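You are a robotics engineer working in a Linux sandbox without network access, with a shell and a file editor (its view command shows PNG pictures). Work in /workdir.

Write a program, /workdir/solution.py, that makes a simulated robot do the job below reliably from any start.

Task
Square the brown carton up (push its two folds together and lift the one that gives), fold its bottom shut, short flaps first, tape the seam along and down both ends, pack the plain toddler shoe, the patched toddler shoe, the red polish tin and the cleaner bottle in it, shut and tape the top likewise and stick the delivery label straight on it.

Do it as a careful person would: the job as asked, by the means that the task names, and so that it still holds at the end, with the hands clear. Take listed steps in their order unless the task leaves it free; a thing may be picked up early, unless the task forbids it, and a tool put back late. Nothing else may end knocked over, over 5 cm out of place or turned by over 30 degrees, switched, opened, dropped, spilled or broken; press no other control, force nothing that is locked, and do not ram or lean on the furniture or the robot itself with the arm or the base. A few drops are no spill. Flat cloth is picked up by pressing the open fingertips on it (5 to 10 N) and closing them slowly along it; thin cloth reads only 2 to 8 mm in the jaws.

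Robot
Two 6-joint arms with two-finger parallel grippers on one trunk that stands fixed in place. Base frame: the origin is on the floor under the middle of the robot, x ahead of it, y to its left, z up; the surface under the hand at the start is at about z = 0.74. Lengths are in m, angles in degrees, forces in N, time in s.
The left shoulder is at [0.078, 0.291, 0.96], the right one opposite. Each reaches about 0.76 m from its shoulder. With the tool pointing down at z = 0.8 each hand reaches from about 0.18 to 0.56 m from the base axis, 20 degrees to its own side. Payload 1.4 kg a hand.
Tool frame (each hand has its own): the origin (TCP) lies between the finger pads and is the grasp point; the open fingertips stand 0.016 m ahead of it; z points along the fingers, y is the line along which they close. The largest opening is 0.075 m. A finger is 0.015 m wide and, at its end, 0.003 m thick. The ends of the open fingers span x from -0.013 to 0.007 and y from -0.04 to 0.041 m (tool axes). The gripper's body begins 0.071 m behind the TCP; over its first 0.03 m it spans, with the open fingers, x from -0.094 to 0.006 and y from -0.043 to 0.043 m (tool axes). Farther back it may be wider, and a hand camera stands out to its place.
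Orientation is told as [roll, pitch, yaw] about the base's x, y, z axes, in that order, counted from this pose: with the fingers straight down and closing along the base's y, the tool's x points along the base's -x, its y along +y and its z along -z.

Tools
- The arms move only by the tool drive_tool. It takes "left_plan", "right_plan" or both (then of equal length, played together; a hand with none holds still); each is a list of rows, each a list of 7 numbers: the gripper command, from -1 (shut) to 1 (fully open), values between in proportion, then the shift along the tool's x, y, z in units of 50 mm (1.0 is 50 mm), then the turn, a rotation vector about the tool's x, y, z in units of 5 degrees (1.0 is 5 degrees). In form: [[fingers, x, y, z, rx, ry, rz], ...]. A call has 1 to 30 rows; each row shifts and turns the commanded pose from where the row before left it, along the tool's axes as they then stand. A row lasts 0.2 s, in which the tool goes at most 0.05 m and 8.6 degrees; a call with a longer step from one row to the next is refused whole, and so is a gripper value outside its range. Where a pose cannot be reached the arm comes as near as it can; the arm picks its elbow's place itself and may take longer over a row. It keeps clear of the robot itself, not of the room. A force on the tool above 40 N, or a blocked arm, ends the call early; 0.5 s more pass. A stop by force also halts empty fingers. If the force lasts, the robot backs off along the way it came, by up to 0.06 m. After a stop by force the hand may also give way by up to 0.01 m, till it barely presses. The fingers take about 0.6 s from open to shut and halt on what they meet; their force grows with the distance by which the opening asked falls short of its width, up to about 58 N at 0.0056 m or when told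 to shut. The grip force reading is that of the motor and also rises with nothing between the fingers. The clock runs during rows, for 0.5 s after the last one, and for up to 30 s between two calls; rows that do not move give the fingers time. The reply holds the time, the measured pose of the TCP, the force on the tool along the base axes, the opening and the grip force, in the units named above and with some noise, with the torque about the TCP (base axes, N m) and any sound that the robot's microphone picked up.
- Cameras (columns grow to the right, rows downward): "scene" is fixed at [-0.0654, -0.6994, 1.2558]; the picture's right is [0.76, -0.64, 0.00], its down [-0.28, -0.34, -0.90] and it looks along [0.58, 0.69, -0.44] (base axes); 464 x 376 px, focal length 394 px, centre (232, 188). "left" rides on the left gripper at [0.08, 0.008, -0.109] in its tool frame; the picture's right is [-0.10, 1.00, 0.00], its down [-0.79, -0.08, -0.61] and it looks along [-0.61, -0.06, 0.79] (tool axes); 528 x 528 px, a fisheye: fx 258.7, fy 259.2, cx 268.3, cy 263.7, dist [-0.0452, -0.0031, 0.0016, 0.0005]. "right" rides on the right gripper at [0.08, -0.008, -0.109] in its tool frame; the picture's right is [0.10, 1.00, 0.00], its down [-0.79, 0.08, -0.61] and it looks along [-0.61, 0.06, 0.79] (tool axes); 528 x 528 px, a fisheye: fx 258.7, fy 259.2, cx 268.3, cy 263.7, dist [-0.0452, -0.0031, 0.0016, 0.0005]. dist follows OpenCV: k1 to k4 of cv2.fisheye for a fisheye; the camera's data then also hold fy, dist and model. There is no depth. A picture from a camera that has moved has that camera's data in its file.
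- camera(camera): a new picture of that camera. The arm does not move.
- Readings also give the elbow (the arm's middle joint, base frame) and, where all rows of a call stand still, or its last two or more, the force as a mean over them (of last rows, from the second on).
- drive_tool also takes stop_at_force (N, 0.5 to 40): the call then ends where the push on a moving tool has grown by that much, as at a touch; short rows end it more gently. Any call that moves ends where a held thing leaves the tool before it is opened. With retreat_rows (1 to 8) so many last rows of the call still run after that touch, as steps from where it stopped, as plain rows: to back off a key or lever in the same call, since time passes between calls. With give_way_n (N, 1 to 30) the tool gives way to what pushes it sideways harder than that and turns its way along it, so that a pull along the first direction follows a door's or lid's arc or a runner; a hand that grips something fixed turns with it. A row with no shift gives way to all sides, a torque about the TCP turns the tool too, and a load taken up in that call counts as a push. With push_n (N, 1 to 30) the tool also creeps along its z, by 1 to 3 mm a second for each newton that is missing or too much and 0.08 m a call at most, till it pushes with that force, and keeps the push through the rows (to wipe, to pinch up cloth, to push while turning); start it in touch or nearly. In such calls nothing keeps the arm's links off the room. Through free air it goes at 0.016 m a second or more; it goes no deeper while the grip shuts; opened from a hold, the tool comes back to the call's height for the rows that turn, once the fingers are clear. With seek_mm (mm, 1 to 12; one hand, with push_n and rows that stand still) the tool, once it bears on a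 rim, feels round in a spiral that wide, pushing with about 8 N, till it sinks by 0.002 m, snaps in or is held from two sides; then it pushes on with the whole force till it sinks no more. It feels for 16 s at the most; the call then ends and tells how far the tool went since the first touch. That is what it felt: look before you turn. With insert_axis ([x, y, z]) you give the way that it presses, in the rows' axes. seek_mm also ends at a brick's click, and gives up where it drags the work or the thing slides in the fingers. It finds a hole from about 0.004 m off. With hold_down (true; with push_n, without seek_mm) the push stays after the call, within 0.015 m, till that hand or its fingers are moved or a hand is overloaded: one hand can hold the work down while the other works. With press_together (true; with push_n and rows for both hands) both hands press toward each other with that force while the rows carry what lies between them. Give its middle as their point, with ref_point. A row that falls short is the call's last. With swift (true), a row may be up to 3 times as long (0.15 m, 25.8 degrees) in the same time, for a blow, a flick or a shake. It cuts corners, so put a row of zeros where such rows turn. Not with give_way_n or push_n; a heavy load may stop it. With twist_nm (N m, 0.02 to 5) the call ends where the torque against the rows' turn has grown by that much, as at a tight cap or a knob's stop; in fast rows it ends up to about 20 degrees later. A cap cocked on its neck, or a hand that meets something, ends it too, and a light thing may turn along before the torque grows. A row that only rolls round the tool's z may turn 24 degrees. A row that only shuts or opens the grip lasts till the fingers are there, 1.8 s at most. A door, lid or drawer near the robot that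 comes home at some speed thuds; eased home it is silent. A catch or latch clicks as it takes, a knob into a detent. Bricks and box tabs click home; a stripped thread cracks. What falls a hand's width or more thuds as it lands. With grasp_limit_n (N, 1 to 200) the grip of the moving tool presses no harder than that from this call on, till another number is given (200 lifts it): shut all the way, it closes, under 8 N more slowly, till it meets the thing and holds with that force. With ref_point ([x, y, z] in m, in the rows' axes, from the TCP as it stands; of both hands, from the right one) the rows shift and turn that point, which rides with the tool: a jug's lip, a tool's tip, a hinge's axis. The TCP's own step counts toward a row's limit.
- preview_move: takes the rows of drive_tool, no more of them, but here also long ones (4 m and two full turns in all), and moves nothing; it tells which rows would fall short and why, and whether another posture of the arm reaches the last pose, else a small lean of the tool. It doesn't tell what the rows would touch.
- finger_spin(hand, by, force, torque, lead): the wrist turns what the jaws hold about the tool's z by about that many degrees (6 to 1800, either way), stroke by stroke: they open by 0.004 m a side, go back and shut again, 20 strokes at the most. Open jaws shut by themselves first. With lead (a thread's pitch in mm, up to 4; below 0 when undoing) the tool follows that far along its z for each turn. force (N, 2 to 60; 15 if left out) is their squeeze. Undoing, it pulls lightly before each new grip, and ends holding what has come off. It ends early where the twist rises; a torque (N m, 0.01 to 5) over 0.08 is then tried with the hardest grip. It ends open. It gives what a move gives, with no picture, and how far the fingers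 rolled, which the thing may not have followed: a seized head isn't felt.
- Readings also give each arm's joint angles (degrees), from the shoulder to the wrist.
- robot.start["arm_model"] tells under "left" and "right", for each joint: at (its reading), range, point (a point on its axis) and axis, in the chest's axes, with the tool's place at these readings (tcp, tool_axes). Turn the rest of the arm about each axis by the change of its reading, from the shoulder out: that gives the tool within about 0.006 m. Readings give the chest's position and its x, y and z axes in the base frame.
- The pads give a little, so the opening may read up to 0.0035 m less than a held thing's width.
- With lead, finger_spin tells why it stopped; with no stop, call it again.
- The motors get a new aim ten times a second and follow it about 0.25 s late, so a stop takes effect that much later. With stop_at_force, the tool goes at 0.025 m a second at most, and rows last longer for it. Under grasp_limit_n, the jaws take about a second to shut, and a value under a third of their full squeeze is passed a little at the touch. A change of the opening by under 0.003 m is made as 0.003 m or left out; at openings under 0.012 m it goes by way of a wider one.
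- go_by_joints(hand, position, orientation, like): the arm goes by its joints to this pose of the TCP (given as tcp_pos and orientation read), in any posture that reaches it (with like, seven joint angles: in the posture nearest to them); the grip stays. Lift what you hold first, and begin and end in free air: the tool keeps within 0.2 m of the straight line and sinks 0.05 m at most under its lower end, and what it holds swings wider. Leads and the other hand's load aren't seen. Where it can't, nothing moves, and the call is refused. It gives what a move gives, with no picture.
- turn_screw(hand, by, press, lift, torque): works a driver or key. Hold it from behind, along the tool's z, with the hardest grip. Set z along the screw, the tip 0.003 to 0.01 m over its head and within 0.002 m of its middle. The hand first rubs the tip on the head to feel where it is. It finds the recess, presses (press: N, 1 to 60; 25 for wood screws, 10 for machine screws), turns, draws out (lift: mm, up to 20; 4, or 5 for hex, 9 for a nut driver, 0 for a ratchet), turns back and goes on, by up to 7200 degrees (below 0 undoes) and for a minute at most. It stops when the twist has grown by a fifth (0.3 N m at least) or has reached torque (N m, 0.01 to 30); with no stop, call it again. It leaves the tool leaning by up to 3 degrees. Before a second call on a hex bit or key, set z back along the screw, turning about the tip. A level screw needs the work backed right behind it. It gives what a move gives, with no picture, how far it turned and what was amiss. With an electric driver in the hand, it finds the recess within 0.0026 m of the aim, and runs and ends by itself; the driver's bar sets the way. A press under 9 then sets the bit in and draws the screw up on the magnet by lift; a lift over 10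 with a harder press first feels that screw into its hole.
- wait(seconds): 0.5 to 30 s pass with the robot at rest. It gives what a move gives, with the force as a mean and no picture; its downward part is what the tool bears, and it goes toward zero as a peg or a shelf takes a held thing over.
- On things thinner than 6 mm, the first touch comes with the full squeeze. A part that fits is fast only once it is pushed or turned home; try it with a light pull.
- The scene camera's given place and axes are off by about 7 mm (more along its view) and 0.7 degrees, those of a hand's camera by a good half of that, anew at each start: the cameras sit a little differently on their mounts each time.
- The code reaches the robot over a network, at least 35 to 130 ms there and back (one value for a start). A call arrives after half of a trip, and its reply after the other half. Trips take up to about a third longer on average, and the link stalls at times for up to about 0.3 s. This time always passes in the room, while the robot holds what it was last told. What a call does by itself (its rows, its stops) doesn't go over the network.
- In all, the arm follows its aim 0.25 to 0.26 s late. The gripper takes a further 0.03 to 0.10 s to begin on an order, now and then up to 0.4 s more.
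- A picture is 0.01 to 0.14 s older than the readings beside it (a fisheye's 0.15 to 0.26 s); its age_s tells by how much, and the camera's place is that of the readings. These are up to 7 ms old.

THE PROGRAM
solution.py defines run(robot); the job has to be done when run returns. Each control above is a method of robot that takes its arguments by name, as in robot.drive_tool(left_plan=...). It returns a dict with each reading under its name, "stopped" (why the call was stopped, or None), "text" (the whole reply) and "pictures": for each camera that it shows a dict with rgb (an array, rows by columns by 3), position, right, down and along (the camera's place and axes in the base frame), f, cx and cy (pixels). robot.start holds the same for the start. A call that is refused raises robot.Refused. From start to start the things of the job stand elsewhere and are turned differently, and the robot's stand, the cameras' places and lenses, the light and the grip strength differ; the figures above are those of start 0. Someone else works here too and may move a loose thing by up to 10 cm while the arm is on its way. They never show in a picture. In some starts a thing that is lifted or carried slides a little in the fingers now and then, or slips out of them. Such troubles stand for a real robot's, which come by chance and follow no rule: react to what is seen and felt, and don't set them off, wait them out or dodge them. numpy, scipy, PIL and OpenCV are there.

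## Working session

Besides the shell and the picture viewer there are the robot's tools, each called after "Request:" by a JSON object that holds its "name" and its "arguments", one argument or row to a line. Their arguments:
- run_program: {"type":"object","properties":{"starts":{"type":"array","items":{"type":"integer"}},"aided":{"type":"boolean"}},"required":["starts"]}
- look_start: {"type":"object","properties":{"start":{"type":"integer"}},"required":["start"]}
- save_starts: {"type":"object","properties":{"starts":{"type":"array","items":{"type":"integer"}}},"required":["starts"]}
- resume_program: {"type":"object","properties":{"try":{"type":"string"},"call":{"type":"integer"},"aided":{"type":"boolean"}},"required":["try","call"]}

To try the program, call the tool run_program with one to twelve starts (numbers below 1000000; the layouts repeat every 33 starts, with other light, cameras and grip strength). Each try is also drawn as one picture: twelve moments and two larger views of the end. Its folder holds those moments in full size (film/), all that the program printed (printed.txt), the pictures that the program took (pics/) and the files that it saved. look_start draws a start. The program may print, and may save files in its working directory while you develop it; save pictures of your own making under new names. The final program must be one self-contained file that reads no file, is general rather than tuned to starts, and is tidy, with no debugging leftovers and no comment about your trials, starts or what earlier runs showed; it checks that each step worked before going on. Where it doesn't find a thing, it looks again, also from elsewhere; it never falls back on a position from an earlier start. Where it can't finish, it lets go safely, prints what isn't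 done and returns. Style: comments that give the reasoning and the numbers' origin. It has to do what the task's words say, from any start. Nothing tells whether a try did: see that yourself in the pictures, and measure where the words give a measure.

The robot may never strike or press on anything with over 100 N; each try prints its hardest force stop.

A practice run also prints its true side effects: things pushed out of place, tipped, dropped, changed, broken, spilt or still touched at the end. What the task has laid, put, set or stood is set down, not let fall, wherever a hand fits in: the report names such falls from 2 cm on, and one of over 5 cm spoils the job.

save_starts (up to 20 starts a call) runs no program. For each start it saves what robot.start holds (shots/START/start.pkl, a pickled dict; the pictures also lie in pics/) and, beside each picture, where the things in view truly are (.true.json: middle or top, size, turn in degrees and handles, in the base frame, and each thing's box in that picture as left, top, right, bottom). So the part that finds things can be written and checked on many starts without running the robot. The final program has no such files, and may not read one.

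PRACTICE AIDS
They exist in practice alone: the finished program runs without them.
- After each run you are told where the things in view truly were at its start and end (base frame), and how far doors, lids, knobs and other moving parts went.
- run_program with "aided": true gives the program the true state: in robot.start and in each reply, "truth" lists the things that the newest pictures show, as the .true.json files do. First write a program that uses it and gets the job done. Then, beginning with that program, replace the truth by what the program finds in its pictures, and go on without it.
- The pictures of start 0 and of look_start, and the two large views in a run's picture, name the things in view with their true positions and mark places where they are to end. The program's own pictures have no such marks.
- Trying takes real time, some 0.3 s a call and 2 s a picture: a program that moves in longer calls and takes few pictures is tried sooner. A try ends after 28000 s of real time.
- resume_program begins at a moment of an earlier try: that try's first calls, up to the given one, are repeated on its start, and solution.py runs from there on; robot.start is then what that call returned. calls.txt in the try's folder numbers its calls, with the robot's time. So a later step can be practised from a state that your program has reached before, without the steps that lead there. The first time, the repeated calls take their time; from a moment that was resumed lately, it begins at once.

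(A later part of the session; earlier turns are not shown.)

```bash
cd /workdir; cat fin/i_carton.py
```

```text
# Where the work is done: x, y and turn, and how far from the table's edge and right end it has to be at least. These
# places lie where both arms reach; they were found by a search over the arms' joint ranges.
SQUARING = (0.425, -0.285, -93, 0.07, 0.51)
FIRST_STAND = (0.385, -0.18, 108, 0.10)
SEALING = (0.42, -0.11, None, 0.11)
TIPPING = (0.30, -0.15, 88, 0.02)
PACKING = (0.39, -0.29, 98, 0.10)
RELAY = (0.42, -0.06, 45, 0.06)
GUN_REST = (0.32, -0.66, 25)
# In the flat carton's frame: its left fold, the crease at which the lower short wall begins, and its right fold.
LEFT_FOLD, LOWER_CREASE, RIGHT_FOLD = vec(-0.205, 0, 0), vec(0.035, 0, 0), vec(0.205, 0, 0)
TIP_EDGE = FINGERTIP + vec(0, 0.003, 0)  # of the shut right fingers, on their left side


def sliding(start, end):
    return [start.toward(end, share) for share in np.linspace(0, 1, 6)]


def fold_axes(lean, ahead):
    """In the flat carton's frame: the back of the shut fingers toward a fold, pointing to the right by `lean`."""
    return rot(vec(0, 1, 0), -lean) @ leaning(90, ahead)


def backstop(flat, ahead, out=0.0, up=0.0):
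    """The left fingertips on the table at the left fold; they lean away, so that the rising wall has room."""
    return flat @ tipped(LEFT_FOLD + vec(-out, 0, up + 0.0017), fold_axes(35, ahead))


def backstop_lean(scene, flat, *but):
    return best((0, 10, 20, -10, 30), lambda k: scene.rig.ease("left", [backstop(flat, k, 0.014, up) for up in (0.004, 0.06)], 0, "carton", *but),
                "reach the left fold")


def work_room(scene):
    """The room that the carton's squaring and sealing take, as balls."""
    flat = scene.spot(*SQUARING)
    poses = [backstop(flat, backstop_lean(scene, flat, "gun", *GOODS), 0.014, up) for up in (0, 0.06)]
    blocks = [(at @ Pose((0, 0, 0.007)), vec(0.207, 0.141, 0.007)) for at in sliding(level(*scene.places["carton"]), flat)[1:]]
    blocks += [(flat @ Pose(LEFT_FOLD, rot(vec(0, 1, 0), -135)) @ Pose((0.085, 0, 0)), vec(0.085, 0.141, 0.012)),  # the over-folded wall
               (flat @ Pose(RIGHT_FOLD + vec(0.03, 0, 0.05)), vec(0.025, 0.07, 0.05))]  # the right fingers
    blocks += [(scene.spot(*spot) @ Pose((0, 0, 0.02)), vec(0.14, 0.105, 0.02)) for spot in (FIRST_STAND, SEALING, PACKING)]
    return np.vstack([hand_balls("left", pose, 0) for pose in poses] + [block_balls(*block) for block in blocks])


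def in_the_way(name, at, room, gap):
    return min(gap_to_block(room, *block) for block in bulk_blocks(THINGS[name], at)) < gap


def put_gun_aside(scene):
    """The gun has to leave the carton's room, and to lie so that the hand can take it for taping."""
    room = work_room(scene)
    scene.home = level(*scene.places["gun"]) if scene.home is None else scene.home

    def suits(at, slack):
        return (grip_ease(scene, "right", "gun", at, GUN_WORK) > 0.6 + 15 * slack and not in_the_way("gun", at, room, 0.012 + slack)
                and fits(scene, "gun", at, 0.008 + slack))

    if not suits(level(*scene.places["gun"]), 0):
        places = (at for slack in (0.014, 0.005) for at in places_near(level(*GUN_REST), 0.18, 0.02, range(-30, 31, 10)) if suits(at, slack))
        carry(scene, "right", "gun", list(itertools.islice(places, 10)))
    scene.rest = level(*scene.places["gun"])
    scene.rig.park("right")


def put_goods_aside(scene):
    room = work_room(scene)
    for name in GOODS:
        at = level(*scene.places[name])
        if in_the_way(name, at, room, 0.012):
            turns = range(-90, 91, 30) if "shoe" in name else (0,)
            places = (to for to in places_near(at, 0.4, 0.025, turns)
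                      if math.dist(to.p[:2], arm_base("left")[:2]) < 0.56 and fits(scene, name, to, 0.03) and not in_the_way(name, to, room, 0.025))
            carry(scene, "left", name, list(itertools.islice(places, 40)))
    scene.rig.park("left")


def slide_flat(scene):
    """Drags the flat carton to its place under both hands' fingertips; only the pads' corners have any friction."""
    rig, to = scene.rig, scene.spot(*SQUARING)
    for _ in range(4):
        flat = scene.locate("carton", "right")
        if np.linalg.norm(flat.p - to.p) < 0.015 and abs(heading(to.r.T @ flat.r[:, 0])) < 5:
            return
        way = sliding(flat, to)

        def finger(h, at, lean, up=0.0):
            place = at.at((-0.155 if h == "left" else 0.12, 0, 0.008 + up))
            return tipped(place, leaning(heading(place - arm_base(h)), lean), EDGE_END)

        lean = {h: best((25, 35, 45, 50, 15), lambda k: rig.ease(h, [finger(h, at, k) for at in way], 0, "carton"), "reach the flat carton")
                for h in HANDS}
        rig.fingers(left=0, right=0)
        rig.approach(**{h: finger(h, flat, lean[h], 0.04) for h in HANDS})
        rig.settle(*HANDS)
        rig.move(speed=0.05, **{h: [finger(h, flat, lean[h]), finger(h, flat, lean[h]).pressing(-6 * UP)] for h in HANDS})
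        # The soft wrists trail by the drag, some 3 N each, so they are led by that.
        drag = {h: 2.5 * unit(finger(h, to, 0).p - finger(h, flat, 0).p) for h in HANDS}
        rig.move(speed=0.04, rest=2, **{h: [finger(h, at, lean[h]).pressing(drag[h] - 6 * UP) for at in way[1:]] for h in HANDS})
        rig.move(speed=0.06, **{h: [finger(h, to, lean[h]), finger(h, to, lean[h], 0.05)] for h in HANDS})
        scene.put("carton", (*to.p[:2], heading(to.r[:, 0])))
        rig.park("left")
    raise Trouble("the flat carton does not follow the fingers")


def feel_table(rig, hand):
    """Tells the slanting fingertips, 12 mm above the table, to go 4 mm into it: some 15 N. Returns by how much its
    height was misjudged. A stop on force would not do, for the joints' friction sets that off in free air."""
    start = rig.goal[hand]
    rig.move(speed=0.012, rest=1, **{hand: start.shifted(-0.016 * UP)})
    off = rig.pose(hand).at(FINGERTIP)[2] - start.at(FINGERTIP)[2] + 0.012
    rig.move(speed=0.05, rest=1, **{hand: start})
    log("   table", hand, round(off, 4))
    return np.clip(off, -0.003, 0.003)


def square_up(scene):
    """The left fingertips back the left fold; the right ones push the right fold toward it and lift it."""
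    rig, flat = scene.rig, level(*scene.places["carton"])
    ahead = backstop_lean(scene, flat)

    def fold(angle):
        """The right fold's crease when the walls stand at an angle, and the line to it from the left fold."""
        place = LOWER_CREASE + 2 * SHORT * vec(cs(angle)[0], 0, cs(angle)[1])
        return place + found, unit(place - LEFT_FOLD)

    def on_edge(angle, push=0.0, out=0.0):
        """The fingertips' edge, for they alone have friction, on that crease."""
        place, line = fold(angle)
        r = fold_axes(np.interp(angle, (50, 75), (-25, -10)), 4)
        return (flat @ tipped(place + out * line, r, TIP_EDGE)).pressing(-push * flat.r @ line)

    def on_corner(angle, push=0.0, out=0.0):
        """The fingers' slippery back on the raised fold, 20 mm from their tips; it tapers by 12 degrees. At first it
        pushes toward the left fold, later so steeply that the table's friction alone holds the carton."""
        place, line = fold(angle)
        slope = max(math.degrees(math.asin(line[2])), np.interp(angle, (60, 92, 115, 135), (0, 63, 63, 55)))
        r = fold_axes(slope - 12, np.interp(angle, (20, 80), (4, 18)))
        away = vec(cs(slope)[0], 0, cs(slope)[1])
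        return (flat @ tipped(place + (0.011 + out) * away + 0.02 * r[:, 2], r)).pressing(-push * flat.r @ away)

    def behind(push=0.0, out=0.0, up=-0.003):
        return backstop(flat, ahead, out, up + off["left"]).pressing(0.6 * push * flat.r[:, 0])

    def squeeze(finger, *steps):
        """Returns how far apart the two hands' fingertips are then."""
        rig.move(speed=0.035, rest=3, right=[finger(*step) for step in steps], left=[behind(step[1]) for step in steps])
        watch(steps[-1], round(np.linalg.norm(rig.pose("right").at(FINGERTIP) - rig.pose("left").at(FINGERTIP)), 3))  # dev
        return np.linalg.norm(rig.pose("right").at(FINGERTIP) - rig.pose("left").at(FINGERTIP))

    rig.fingers(left=0, right=0)
    beside = {"left": backstop(flat, ahead, 0.014, 0.012), "right": flat @ tipped(RIGHT_FOLD + vec(0.02, 0, 0.0133), fold_axes(-25, 4))}
    rig.approach(**{h: beside[h].shifted(0.04 * UP) for h in HANDS})
    rig.move(speed=0.06, **beside)
    rig.settle(*HANDS)
    off = {h: feel_table(rig, h) for h in HANDS}
    rig.move(speed=0.03, left=[behind(0, 0.014), behind()])
    # The push has a lever only within 2.5 mm of the crease, which lies 10 mm above the table. The soft wrist
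    # lets the tips sink as they meet the fold, so the height is corrected by where they have got to.
    found = (0.008 + off["right"]) * UP
    for _ in range(6):
        rig.move(speed=0.025, rest=1, right=[on_edge(2, 0, 0.006), on_edge(2, 0, -0.018)])
        x, _, z = flat.local(rig.pose("right").at(TIP_EDGE)) - off["right"] * UP
        log("   edge", round(x, 4), round(z, 4))
        if abs(z - 0.01) < 0.0012:
            break
        rig.move(speed=0.04, right=on_edge(2, 0, 0.006))
        found = found + (0.01 - z) * UP
    # Once the carton is off the table, its weight no longer holds it flat, and the folds give at about 12 N.
    rig.move(speed=0.03, right=on_edge(12, 1, -0.018))
    found = vec(x - RIGHT_FOLD[0], 0, 0.004 + off["right"])
    if squeeze(on_edge, (12, 5)) < 0.395:
        raise Trouble("the fingertips have slipped off a fold")
    if abs(squeeze(on_edge, (14, 17), (16, 17), (25, 13), (40, 8), (55, 5), (72, 3)) - 0.34) > 0.018:
        raise Trouble("the fold has not risen with the fingers")
    # That leaves the fold some 5 cm high, for a better hold. The creases keep only about 0.6 of a fold, so the
    # wall is then taken on to its stop at 135 degrees.
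    rig.move(speed=0.05, left=behind(), right=[on_edge(65), on_edge(50, 0, 0.01), on_edge(35, 0, 0.03), on_edge(20, 0, 0.035), on_corner(11, 0, 0.025)])
    watch("back")  # dev
    squeeze(on_corner, (11, 0), (20, 6), (35, 5), (50, 4), (60, 3), (76, 2), (84, 2), (92, 2), (95, 2))
    rig.move(speed=0.08, left=[behind(0, 0.03, 0.03), behind(0, 0.11, 0.16)])
    watch(95)  # dev
    rig.move(speed=0.04, rest=2, right=[on_corner(105, 1.5), on_corner(115, 1.5), on_corner(135, 1.5), on_corner(139, 3)])
    watch(141)  # dev
    rig.wait(12)  # the creases creep, which is worth 15 degrees
    rig.move(speed=0.05, right=[on_corner(angle) for angle in (135, 115, 105, 92)] + [on_corner(88, 0, 0.015), on_corner(88, 0, 0.04)])
    watch("end")  # dev
    middle = flat.at((LEFT_FOLD + LOWER_CREASE) / 2)
    scene.set_carton(Carton((*middle[:2], heading(-flat.r[:, 0])), True, OPEN, OPEN))
    rig.park("left")
    if abs(scene.locate_carton("right", shear_step=4).shear) > 20:
        raise Trouble("the carton has not stayed square")


def stand_up(scene, spot):
    """Stands the lying carton on its far end: the right hand pinches the upper flap at the near end and lifts it."""
    rig, carton, to = scene.rig, scene.carton, scene.spot(*spot)
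    tube = Pose(carton.walls().p, rot_z(carton.place[2] - 90))  # x runs away from the robot
    edge = vec(carton.below, 0, -OUTSIDE[1])  # that it rolls on
    start, end = Pose(tube.at(edge), tube.r), to @ Pose((0, OUTSIDE[1], 0), rot_z(-90))

    def pinch(skew, angle, share=1.0, lift=0.0, bend=0.0):
        at = start.toward(end, share).shifted(lift * UP) @ Pose((0, 0, 0), rot(vec(0, 1, 0), angle)) @ Pose(-edge)
        jaws = Pose((0.014 - FLAP, 0, 0), tool_axes(vec(cs(skew)[0], cs(skew)[1], 0), vec(0, -1, 0)))
        bent, straight = (at @ Pose((-WALL, 0, SHORT + 0.002), rot(vec(0, 1, 0), b)) @ jaws for b in (bend, 0))
        return bent if 0 < angle < 70 else Pose(straight.p, bent.r)

    # It hangs from the flap at 56 degrees, and is carried so. The flap's bend, which springs back, spares the wrist.
    way = ((0, 0, 0, 15), (8, 0, 0, 15), (25, 0.2, 0, 15), (42, 0.55, 0.005, 10), (56, 0.9, 0.015, 3), (56, 1, 0.015, 0),
           (58, 1, 0, 0), (70, 1, 0, -4), (80, 1, 0, -9), (90, 1, 0, -18))
    def merit(skew):
        return 0.5 + margin("right", pinch(skew, *way[0]) @ Pose((0, 0, -0.045)), *(pinch(skew, *step) for step in way)) / 12

    skew = best((-8, 0, 8, -16, 16, 24, -24, 32, 40), merit, "stand the carton up")
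    way, away = [pinch(skew, *step) for step in way], pinch(skew, 90, 1, 0, -32) @ Pose((0, 0, -0.045))
    rig.fingers(right=0.05)
    rig.travel("right", way[0] @ Pose((0, 0, -0.045)))
    rig.settle("right")
    rig.move(speed=0.06, right=way[0])
    rig.fingers(rows=4, right=0)
    check_flap(rig)
    rig.load["right"] = Load(weight=1.3)
    rig.move(speed=0.08, spin=25, rest=1, right=way[1:-2])
    rig.load["right"] = NO_LOAD
    rig.fingers(right=0.012)  # past its balance it settles by itself, between loose fingers
    rig.move(speed=0.06, spin=25, rest=1, right=way[-2:])
    rig.fingers(right=0.04)
    rig.move(speed=0.08, right=away)
    scene.set_carton(Carton((*to.p[:2], heading(to.r[:, 0])), False, carton.lower, carton.upper))
    scene.locate_carton("right", shear_step=3 * (carton.lower == OPEN))


def check_flap(rig):
    if not 0.001 < rig.opening("right") < 0.008:
        raise Trouble("the flap is not between the fingers")


def shift(scene, spot):
    """Moves the standing carton by its near long flap."""
    rig, to = scene.rig, scene.spot(*spot)
    for _ in range(3):
        carton = scene.carton
        box = carton.frame()
        if np.linalg.norm(box.p - to.p) < 0.012 and abs(heading(to.r.T @ box.r[:, 0])) < 4:
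            return

        def pinch(at, lean, up=0.0):
            # Higher up, the wrist can't point straight down.
            return at @ Pose((0, SHORT + 0.001, carton.height() - 0.023 + up), rot(vec(1, 0, 0), -250 * up) @ leaning(180, lean))

        lean = best((0, 10, 20, 30, -10, 40), lambda k: 0.5 + margin("right", pinch(box, k), pinch(to, k)) / 10,
                    "reach the near flap")
        rig.fingers(right=0.05)
        rig.travel("right", pinch(box, lean, 0.05))
        rig.move(speed=0.08, right=pinch(box, lean))
        rig.settle("right")
        rig.fingers(rows=4, right=0)
        check_flap(rig)
        rig.move(speed=0.05, spin=20, right=[pinch(at, lean, 0.005) for at in sliding(box, to)])
        rig.settle("right")
        rig.move(speed=0.05, right=pinch(to, lean))
        rig.fingers(right=0.04)
        rig.move(speed=0.08, right=pinch(to, lean, 0.05))
        scene.set_carton(carton.at((*to.p[:2], heading(to.r[:, 0]))))
        scene.locate_carton("right")


def tip_over(scene):
    """Lays the standing carton down, its open end toward the robot.

    Each hand's pads straddle an end wall's upper edge near the front, and make a pivot that it swings on.
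    """
    rig, carton, edge = scene.rig, scene.locate_carton("right"), scene.spot(*TIPPING)
    far, high = OUTSIDE[1] + 0.066, carton.height() - 0.022  # the pivot, from the edge that the carton rolls on

    def pivot(angle):
        # Lifted, it hangs at 58 degrees; till then it is free to be carried to where it is to lie.
        c, s = cs(max(angle, 50))
        at = (carton.frame() @ Pose((0, 0.066, 0))).toward(edge @ Pose((0, far * c - high * s, 0)), min(angle / 45, 1))
        return at.shifted((high * cs(angle)[0] + far * cs(angle)[1] + np.interp(angle, (0, 45, 55), (0, 0.008, 0))) * UP)

    def pad(h, at, ahead, gap=0.0, push=0.0):
        inward = -SIDE[h] * at.r[:, 0]
        along = inward * (0.85 if h == "left" else 0.75) - UP - at.r[:, 1] * ahead
        r = rot_z(-0.35 * (heading(at.r[:, 0]) - 90)) @ tool_axes(along, at.r[:, 1])
        corner = max((vec(x, -0.0375 * np.sign(r[:, 1] @ inward), 0.016) for x in (-0.008, 0.001)), key=lambda c: r @ c @ inward)
        return tipped(at.p - inward * (OUTSIDE[0] + gap), r, corner).pressing(push * inward)

    way = [pivot(angle) for angle in (0, 10, 20, 30, 40, 45, 50, 55, 62, 70, 80, 90)]
    ahead = {h: best(options, lambda k: 0.3 + margin(h, *(pad(h, at, k) for at in way)) / 10, "reach the carton's ends")
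             for h, options in (("left", (0.25, 0.5, 0.75, 0.0)), ("right", (1.0, 0.75, 1.25, 0.5)))}
    rig.fingers(left=0.075, right=0.075)
    rig.approach(**{h: pad(h, way[0], ahead[h], 0.025).shifted(0.015 * UP) for h in HANDS})
    rig.move(speed=0.05, **{h: pad(h, way[0], ahead[h], 0.015) for h in HANDS})
    rig.settle(*HANDS)
    rig.move(speed=0.03, rest=2, **{h: [pad(h, way[0], ahead[h], 0, push) for push in (0, 8)] for h in HANDS})
    rig.move(speed=0.05, spin=25, rest=2, **{h: [pad(h, at, ahead[h], 0, 8) for at in way[1:]] for h in HANDS})
    rig.move(speed=0.04, **{h: [pad(h, way[-1], ahead[h]), pad(h, way[-1], ahead[h], 0.03).shifted(0.015 * UP)] for h in HANDS})
    middle = edge.at((0, -carton.below - 0.008, 0))
    scene.set_carton(Carton((*middle[:2], heading(edge.r[:, 0])), True, SHUT, OPEN))
    rig.park("left")
    scene.locate_carton("right")
```

```bash
cd /workdir; cat fin/j_seal.py
```

```text
def on_flap(hinge, inward, r, angle, radius, gap, corner, push):
    """The hand with axes r and a fingertip's corner on the outer face of a flap that is folded in by an angle."""
    c, s = cs(angle)
    out = UP * s - inward * c
    return tipped(hinge + radius * (UP * c + inward * s) + (0.004 + gap) * out, r, corner).pressing(-push * out)


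def flap_angle(rig, hand, corner, hinge, inward):
    """The angle of the flap under the fingertip."""
    arm = rig.pose(hand).at(corner) - hinge
    return math.degrees(math.atan2(arm @ inward, arm[2])) + 3


def spread_long(scene):
    """Bends both long flaps out by 12 degrees, of which a few stay: leaning in by 3, one bars the short flaps."""
    rig, carton = scene.rig, scene.carton
    box = carton.frame()

    def finger(h, how, out, up=0.0, push=0.0):
        tip = vec(0, -SIDE[h] * (SHORT - 0.003 + out), carton.height() - 0.016 + up)
        return (box @ tipped(tip, rot(vec(1, 0, 0), how[0]) @ leaning(180, how[1]))).pressing(-push * SIDE[h] * box.r[:, 1])

    how = {h: best(itertools.product((0, -12), (0, 15, 30, 45, 55)),
                   lambda k: margin(h, finger(h, k, -0.025, 0.035), finger(h, k, 0.02)) / 6, "reach the long flaps") for h in HANDS}
    rig.fingers(left=0, right=0)
    rig.approach(**{h: finger(h, how[h], -0.025, 0.035) for h in HANDS})
    rig.settle(*HANDS)
    rig.move(speed=0.03, rest=5, **{h: [finger(h, how[h], -0.025), finger(h, how[h], 0), finger(h, how[h], 0.02, 0, 2)] for h in HANDS})
    watch("spread")  # dev
    rig.move(speed=0.05, **{h: [finger(h, how[h], -0.02), finger(h, how[h], -0.025, 0.035)] for h in HANDS})
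    rig.park("left")
    scene.locate_carton("right")


def fold_short(scene):
    """Both short flaps at once, so that the pushes cancel. They spring back by 60 degrees, so they are taken to 150."""
    if scene.jammed:
        spread_long(scene)
    rig, carton, scene.jammed = scene.rig, scene.carton, False
    box = carton.frame()
    inward = {h: -SIDE[h] * box.r[:, 0] for h in HANDS}
    hinge = {h: box.at((LONG * SIDE[h], -0.008, carton.below + WALL - 0.004)) for h in HANDS}

    def finger(h, skew, angle, push=0.0):
        # The ramp of the fingers bears down on the flap's edge: a level push would shear the carton flat.
        lean = np.interp(angle, (0, 15, 30, 60, 90, 120, 135, 150, 165), (12, 14, 18, 27, 30, 27, 23, 17, 8))
        ahead = np.interp(angle, (30, 60, 90, 150), (40, 33, 24, 18))
        along = -(UP * cs(ahead)[0] + box.r[:, 1] * cs(ahead)[1]) * cs(lean)[0] + inward[h] * cs(lean)[1]
        corner = RAMP_END + (EDGE_END - RAMP_END) * np.interp(angle, (100, 125), (0, 1))
        return on_flap(hinge[h], inward[h], tool_axes(along, -inward[h]) @ rot_z(skew), angle, np.interp(angle, (90, 120), (0.064, 0.058)),
                       np.interp(angle, (0, 15, 30), (0.01, 0.006, 0)), corner, push)

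    def fold(*steps, speed=0.03):
        rig.move(speed=speed, rest=2, **{h: [finger(h, skew[h], *step) for step in steps] for h in HANDS})
        angles = [flap_angle(rig, h, EDGE_END, hinge[h], inward[h]) for h in HANDS]
        watch(np.round(angles))  # dev
        return np.mean(angles)

    skew = {h: best((0, 10, 20, 30, -10), lambda k: 0.3 + margin(h, *(finger(h, k, a) for a in (0, 60, 90, 150))) / 16, "reach the short flaps")
            for h in HANDS}
    rig.fingers(left=0, right=0)
    rig.approach(**{h: finger(h, skew[h], 0).shifted(-0.03 * inward[h] + 0.01 * UP) for h in HANDS})
    rig.settle(*HANDS)
    for steps in (((0, 0), (15, 0), (30, 1)), ((45, 2),), ((60, 3),), ((75, 3), (90, 3)), ((105, 3), (120, 3)), ((135, 3), (145, 3))):
        aim, reached = steps[-1][0], fold(*steps)
        if reached < aim - 20:
            scene.jammed = aim == 30
            rig.move(speed=0.05, **{h: finger(h, skew[h], min(reached, 90)).shifted(0.02 * UP - 0.02 * inward[h]) for h in HANDS})
            raise Trouble("the short flaps jam")
    while reached < 147.5 and aim < 160:
        aim += np.clip(149 - reached, 2, 6)
        reached = fold((aim, 3))
    rig.wait(15)  # the creases creep, which is worth another 10 degrees
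    fold(*((angle,) for angle in (135, 120, 105, 90, 70)), speed=0.06)
    rig.move(speed=0.06, **{h: finger(h, skew[h], 45).shifted(0.065 * UP - 0.05 * inward[h]) for h in HANDS})
    scene.set_carton(Carton(carton.place, False, carton.lower, HALF_SHUT))
    rig.park("left")
    scene.locate_carton("right")
    if reached < 140:
        raise Trouble("the short flaps have not gone in")


def holding(box, top, up=0.0, push=0.0):
    """The open left hand across the seam, a finger on each long flap."""
    return (box @ tipped(vec(0.015, 0, top + up), leaning(180, 48), EDGE_END)).pressing(-push * UP)


def fold_long(scene):
    """Folds both long flaps down and leaves the left hand holding them, for they would spring back by 45 degrees.

    The two pushes lie in one line and the right hand is open, with two points on its flap: else the carton spins.
    """
    rig, carton = scene.rig, scene.carton
    box, top = carton.frame(), carton.below + WALL + 0.002
    s, f = box.r[:, 0], box.r[:, 1]
    axes = {"left": box.r @ rot(vec(1, 0, 0), 12) @ leaning(180, 56), "right": box.r @ leaning(-90, 46)}
    corner = {"left": EDGE_END, "right": RAMP_END}

    def hinge(h, angle):
        return box.at((np.interp(angle, (60, 90), (0, 0.015 if h == "left" else -0.03)), -SHORT * SIDE[h], top - 0.002))

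    def finger(h, angle, push=0.0, gap=0.0):
        return on_flap(hinge(h, angle), f * SIDE[h], axes[h], angle, 0.064, np.interp(angle, (0, 30, 90), (0.004, 0.001, -0.002)) + gap, corner[h], push)

    log("   long margins", {h: [round(margin(h, finger(h, a))) for a in (0, 45, 90)] for h in HANDS})
    rig.fingers(left=0, right=0.07)
    rig.approach(**{h: finger(h, 0, gap=0.03) for h in HANDS})
    rig.move(speed=0.08, **{h: finger(h, 0, gap=0.012) for h in HANDS})
    rig.settle(*HANDS)
    rig.move(speed=0.03, **{h: [finger(h, 0), finger(h, 4, 2)] for h in HANDS})
    # A fingertip that sinks has less lever, and pushes the carton away: each is led by what it lags behind its path.
    lead = {h: np.zeros(3) for h in HANDS}
    for angle, push, keep_lead in ((10, 4, 1), (16, 6, 1), (22, 6, 1), (28, 6, 1), (35, 6, 1), (43, 6, 1), (52, 6, 0.9), (63, 6, 0.7), (76, 6, 0.5), (90, 7, 0)):
        rig.move(speed=0.03, rest=1, **{h: finger(h, angle, push).shifted(keep_lead * lead[h]) for h in HANDS})
        for h in HANDS:
            lag = finger(h, angle).at(corner[h]) - rig.pose(h).at(corner[h])
            lead[h] = np.clip(keep_lead * lead[h] + 0.9 * lag, -0.025, 0.025)
        angles = [flap_angle(rig, h, corner[h], hinge(h, 90), f * SIDE[h]) for h in HANDS]
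        log("   angles", angle, np.round(angles), *(np.round(1000 * lead[h] @ box.r) for h in HANDS), tips(box, **corner))
    if max(abs(angle - 88) for angle in angles) > 11:
        raise Trouble("the long flaps have not gone down")
    rig.grip["right"] = -1.0
    rig.move(speed=0.04, right=finger("right", 90, 7).shifted(-0.03 * s))
    for share in (0, 0.33, 0.66, 1):  # one left finger stays on its flap while the other crosses the seam
        rig.grip["left"] = 0.062 * share / 0.0375 - 1
        rig.move(speed=0.05, left=holding(box, top, 0.003, 4).shifted(-0.031 * (1 - share) * f))
    rig.move(speed=0.04, rest=2, left=holding(box, top, 0, 16))
    rig.move(speed=0.06, right=finger("right", 90, gap=0.03).shifted(-0.04 * s))
    scene.hold = box
    scene.set_carton(Carton(carton.place, False, carton.lower, SHUT))
    if abs(box.local(scene.locate_carton("right").frame().p)[1]) > 0.02:
        raise Trouble("the carton has slid away under the holding hand")


def tape(scene):
    """One stroke of the gun: up the right end, along the seam, down the left end, and a tilt that cuts the tape.

    The tape sticks under 4 N or more, with a rip for each 2 cm; the carton slides at a third of what holds it down.
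    The corners are felt for: there the soft wrist lets the roller swing round the edge.
    """
    rig, box, top = scene.rig, scene.carton.frame(), scene.carton.height() - 0.0005
    grip = take(scene, "right", "gun", lambda at: GUN_WORK)
    if np.linalg.norm(rig.goal["left"].p - holding(scene.hold, top).p) > 0.02:
        raise Trouble("the left hand has had to let the flaps go")
    s, end = box.r[:, 0], OUTSIDE[0] + ROLLER_RADIUS

    def gun(along, up, slope, ahead=0.0, down=0.0):
        """The roller's place from the top's middle, the handle's slope over the way ahead, and the push."""
        nose, back = -(s * cs(slope)[0] + UP * cs(slope)[1]), UP * cs(slope)[0] - s * cs(slope)[1]
        frame = tipped(box.at((along, 0, top + up)), np.column_stack([nose, back, cross(nose, back)]), ROLLER)
        return (frame @ grip.pose).pressing(ahead * s - down * UP)

    def roll(*steps):
        rig.move(speed=0.025, spin=15, rest=1, right=[gun(*step) for step in steps])
        at = box.local((rig.pose("right") @ grip.pose.inverse()).at(ROLLER)) - top * UP
        log("   R", np.round(np.multiply(steps[-1][:2], 1000)).astype(int).tolist(), steps[-1][2:], "->", np.round(1000 * at).astype(int).tolist(), dict(rig.heard))
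        return at[0], at[2]

    def aside(up, push=0.0):
        """The shut left fingers on the far flap, beside the gun's track: they keep the carton from sliding."""
        return (box @ tipped(vec(0.06, -0.06, top + up), leaning(135, 64) @ rot_z(-30), EDGE_END)).pressing(-push * UP)

    rig.travel("right", gun(-end - 0.035, -0.05, 102), speed=0.15)
    rig.settle("right")
    rig.move(left=holding(scene.hold, top, 0, 25))
    rig.heard.clear()
    near, up = roll((-end, -0.05, 102), (-end, -0.05, 102, 2.5))
    if max(abs(near + end), abs(roll((near, -0.05, 102, 7))[0] + end)) > 0.016:
        raise Trouble("the carton does not stand firm against the roller")
    roll((near, -0.024, 102, 7, -1))
    for rise in np.arange(-0.018, 0.03, 0.005):
        along, lid = roll((near, rise, 102, 5.5, -1))
        if along > near + 0.018:
            break
    near_leg = rig.heard["rip"]
    along, lid = roll((near + 0.02, lid, 100, 0.5, 8), (near + 0.03, lid, 97, 1, 9), (near + 0.045, lid, 92, 1, 9))
    log(true_box(box))
    # The roller keeps the flaps shut now, and the left hand gets out of its way.
    rig.move(speed=0.06, left=[holding(scene.hold, top, 0, 6), holding(scene.hold, top, 0.025)])
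    rig.fingers(left=0)
    rig.move(speed=0.06, left=[aside(0.025), aside(0), aside(0, 24)])
    far = near + 2 * end
    along, lid = roll((-0.05, lid, 78, 1, 9), (0.03, lid, 62, 1, 9), (far - 0.045, lid, 48, 1, 8))
    for beyond in np.arange(-0.035, 0.04, 0.005):
        along, up = roll((far + beyond, lid, 45, 1, 7))
        if up < lid - 0.006:
            break
    seam, low = rig.heard["rip"] - near_leg, lid - 0.064
    far, up = roll((along, lid - 0.018, 38), (along, lid - 0.02, 36, -2.5))
    far, up = roll((far, lid - 0.02, 35, -3))
    roll((far, lid - 0.02, 35, -7))
    roll((far, low, 35, -7, 1))
    whole = min(near_leg, rig.heard["rip"] - near_leg - seam) >= 2 and seam >= 10 and not rig.heard["snap"]
    roll((far, low, 42, -5), (far, low, 54, -5))  # the blade meets the tape at 50 degrees
    roll((far, low, 50), (far + 0.037, low + 0.005, 50))
    log("   tape", near_leg, seam, dict(rig.heard), whole, true_box(box))
    rig.move(speed=0.06, left=[aside(0), aside(0.03)])
    rig.park("left")
    set_down(scene, "right", scene.rest)
    if not whole:
        raise Trouble("the strip of tape is not whole")


def label_axes(pitch, skew, side):
    """In the label's frame: jaws above and below it, pointing along it and down by `pitch`, the camera to one side."""
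    return rot(vec(0, 1, 0), pitch) @ rot_z(skew) @ tool_axes(vec(1, 0, 0), vec(0, side, 0))


def see_label(scene, frame):
    """How the label lies in the plane of a frame, as seen by the right camera; None where it isn't there."""
    def model(x):
        return placed_looks(LABEL.looks, frame @ Pose((x[0], x[1], -FEEDER_TOP), rot_z(x[2])))

    pictures = []
    for picture in itertools.islice(scene.views("right", frame.p, 0.24, 72), 3):
        pictures.append(picture)
        x, agrees = fit(pictures, model, (0, 0, 0), (0.012, 0.012, 8), scene.on_table)
        keep("held label", pictures, frame, x)  # dev
        log("   see label", x.round(3), "q%.2f" % agrees)
        if agrees > LABEL.sure:
            return Pose((x[0], x[1], 0), rot_z(x[2]))
    return None


def stick_label(scene):
    """The left hand draws the label by its free end and lays it on the near flap; the right one presses it on."""
    rig = scene.rig
    end = vec(-0.039, 0, 0)  # the fingertips' place on the label, 18 mm in from its end
    laying = ((-0.036, 0.1, 15), (-0.032, 0.06, 14), (-0.034, 0.04, 14), (-0.038, 0.025, 16), (-0.039, 0.015, 22))

    def flap():
        return scene.carton.frame() @ Pose((0, 0.043, scene.carton.height()), rot_z(180))

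    def drawing(pitch, skew, side):
        pinch = tipped(end + FEEDER_TOP * UP, label_axes(pitch, skew, side))
        return [feeder @ pinch.shifted(vec(x, 0, z)) for x, z in ((-0.033, 0.06), (-0.033, 0), (0, 0), (-0.015, 0.005), (-0.03, 0.03), (-0.04, 0.08))]

    def laid(at, option, steps=laying):
        return [at @ tipped(vec(x, 0, up), label_axes(pitch, *option[1:])) for x, up, pitch in steps]

    def presser(x, y, up=0.0, push=0.0):
        return (goal @ tipped(vec(x, y, up), leaning(132, 36), EDGE_END)).pressing(-push * UP)

    rig.park("left")
    scene.locate_carton("right")
    rig.park("right")
    feeder = scene.locate("label", "left")
    rig.fingers(left=0.024, right=0)
    for _ in range(4):
        # The label is stiff: jaws that slope by over 30 degrees would lever it against the feeder.
        how = best(itertools.product((22, 30), (0, -10, 10, -20, 20, -30, 30, 45, -45), (1, -1)),
                   lambda k: min(rig.ease("left", drawing(*k), 0.024, "label"), margin("left", *laid(flap(), k)) / 8), "reach the label")
        way = drawing(*how)
        rig.travel("left", way[0])  # from lower down the label is seen too much edge on
        if np.linalg.norm(scene.locate("label", "left", [scene.look("left")]).p - feeder.p) < 0.015:
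            break
        feeder = scene.locate("label", "left")
    else:
        raise Trouble("the label's feeder does not stay in one place")
    rig.move(speed=0.06, left=way[1])
    rig.settle("left")
    rig.move(speed=0.04, left=way[2])
    rig.settle("left")
    rig.fingers(rows=6, left=0)
    rig.move(speed=0.04, left=way[3:])
    in_hand = tipped(end, label_axes(-13, *how[1:])).inverse()  # it droops
    rig.load["left"] = Load(placed(in_hand, block_balls(Pose((0, 0, 0)), (0.057, 0.038, 0.015))))
    rig.travel("left", laid(flap(), how)[0], speed=0.15)
    rig.move(speed=0.05, left=laid(flap(), how)[1])
    rig.settle("left")
    rig.load["left"] = NO_LOAD
    slipped = see_label(scene, rig.pose("left") @ in_hand)
    if slipped is None:
        raise Trouble("the label is not in the fingers")
    goal = flap()
    rig.move(speed=0.03, rest=2, left=laid(goal @ slipped.inverse(), how)[1:])
    rig.travel("right", presser(0.045, 0, 0.03))
    rig.move(speed=0.04, right=[presser(0.045, 0), presser(0.045, 0, 0, 6), presser(0.02, 0, 0, 6)])
    rig.fingers(left=0.016)
    rig.move(speed=0.04, left=laid(goal @ slipped.inverse(), how, ((-0.07, 0.015, 22), (-0.12, 0.04, 22))))
    rig.move(speed=0.05, right=[presser(0.02, 0), presser(0.02, 0, 0.02)])
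    rig.park("left")
    for x, y in itertools.product((0.045, 0.0, -0.025, -0.047), (0, 0.027, -0.027)):  # dabs: a stroke would drag the carton along
        rig.move(speed=0.06, right=[presser(x, y, 0.02), presser(x, y), presser(x, y, 0, 6), presser(x, y), presser(x, y, 0.02)])
    lies = see_label(scene, goal)
    log("   label", peek("label", goal))
    if lies is None or abs(heading(lies.r[:, 0])) > 8:
        raise Trouble("the label does not lie straight on the carton")
```

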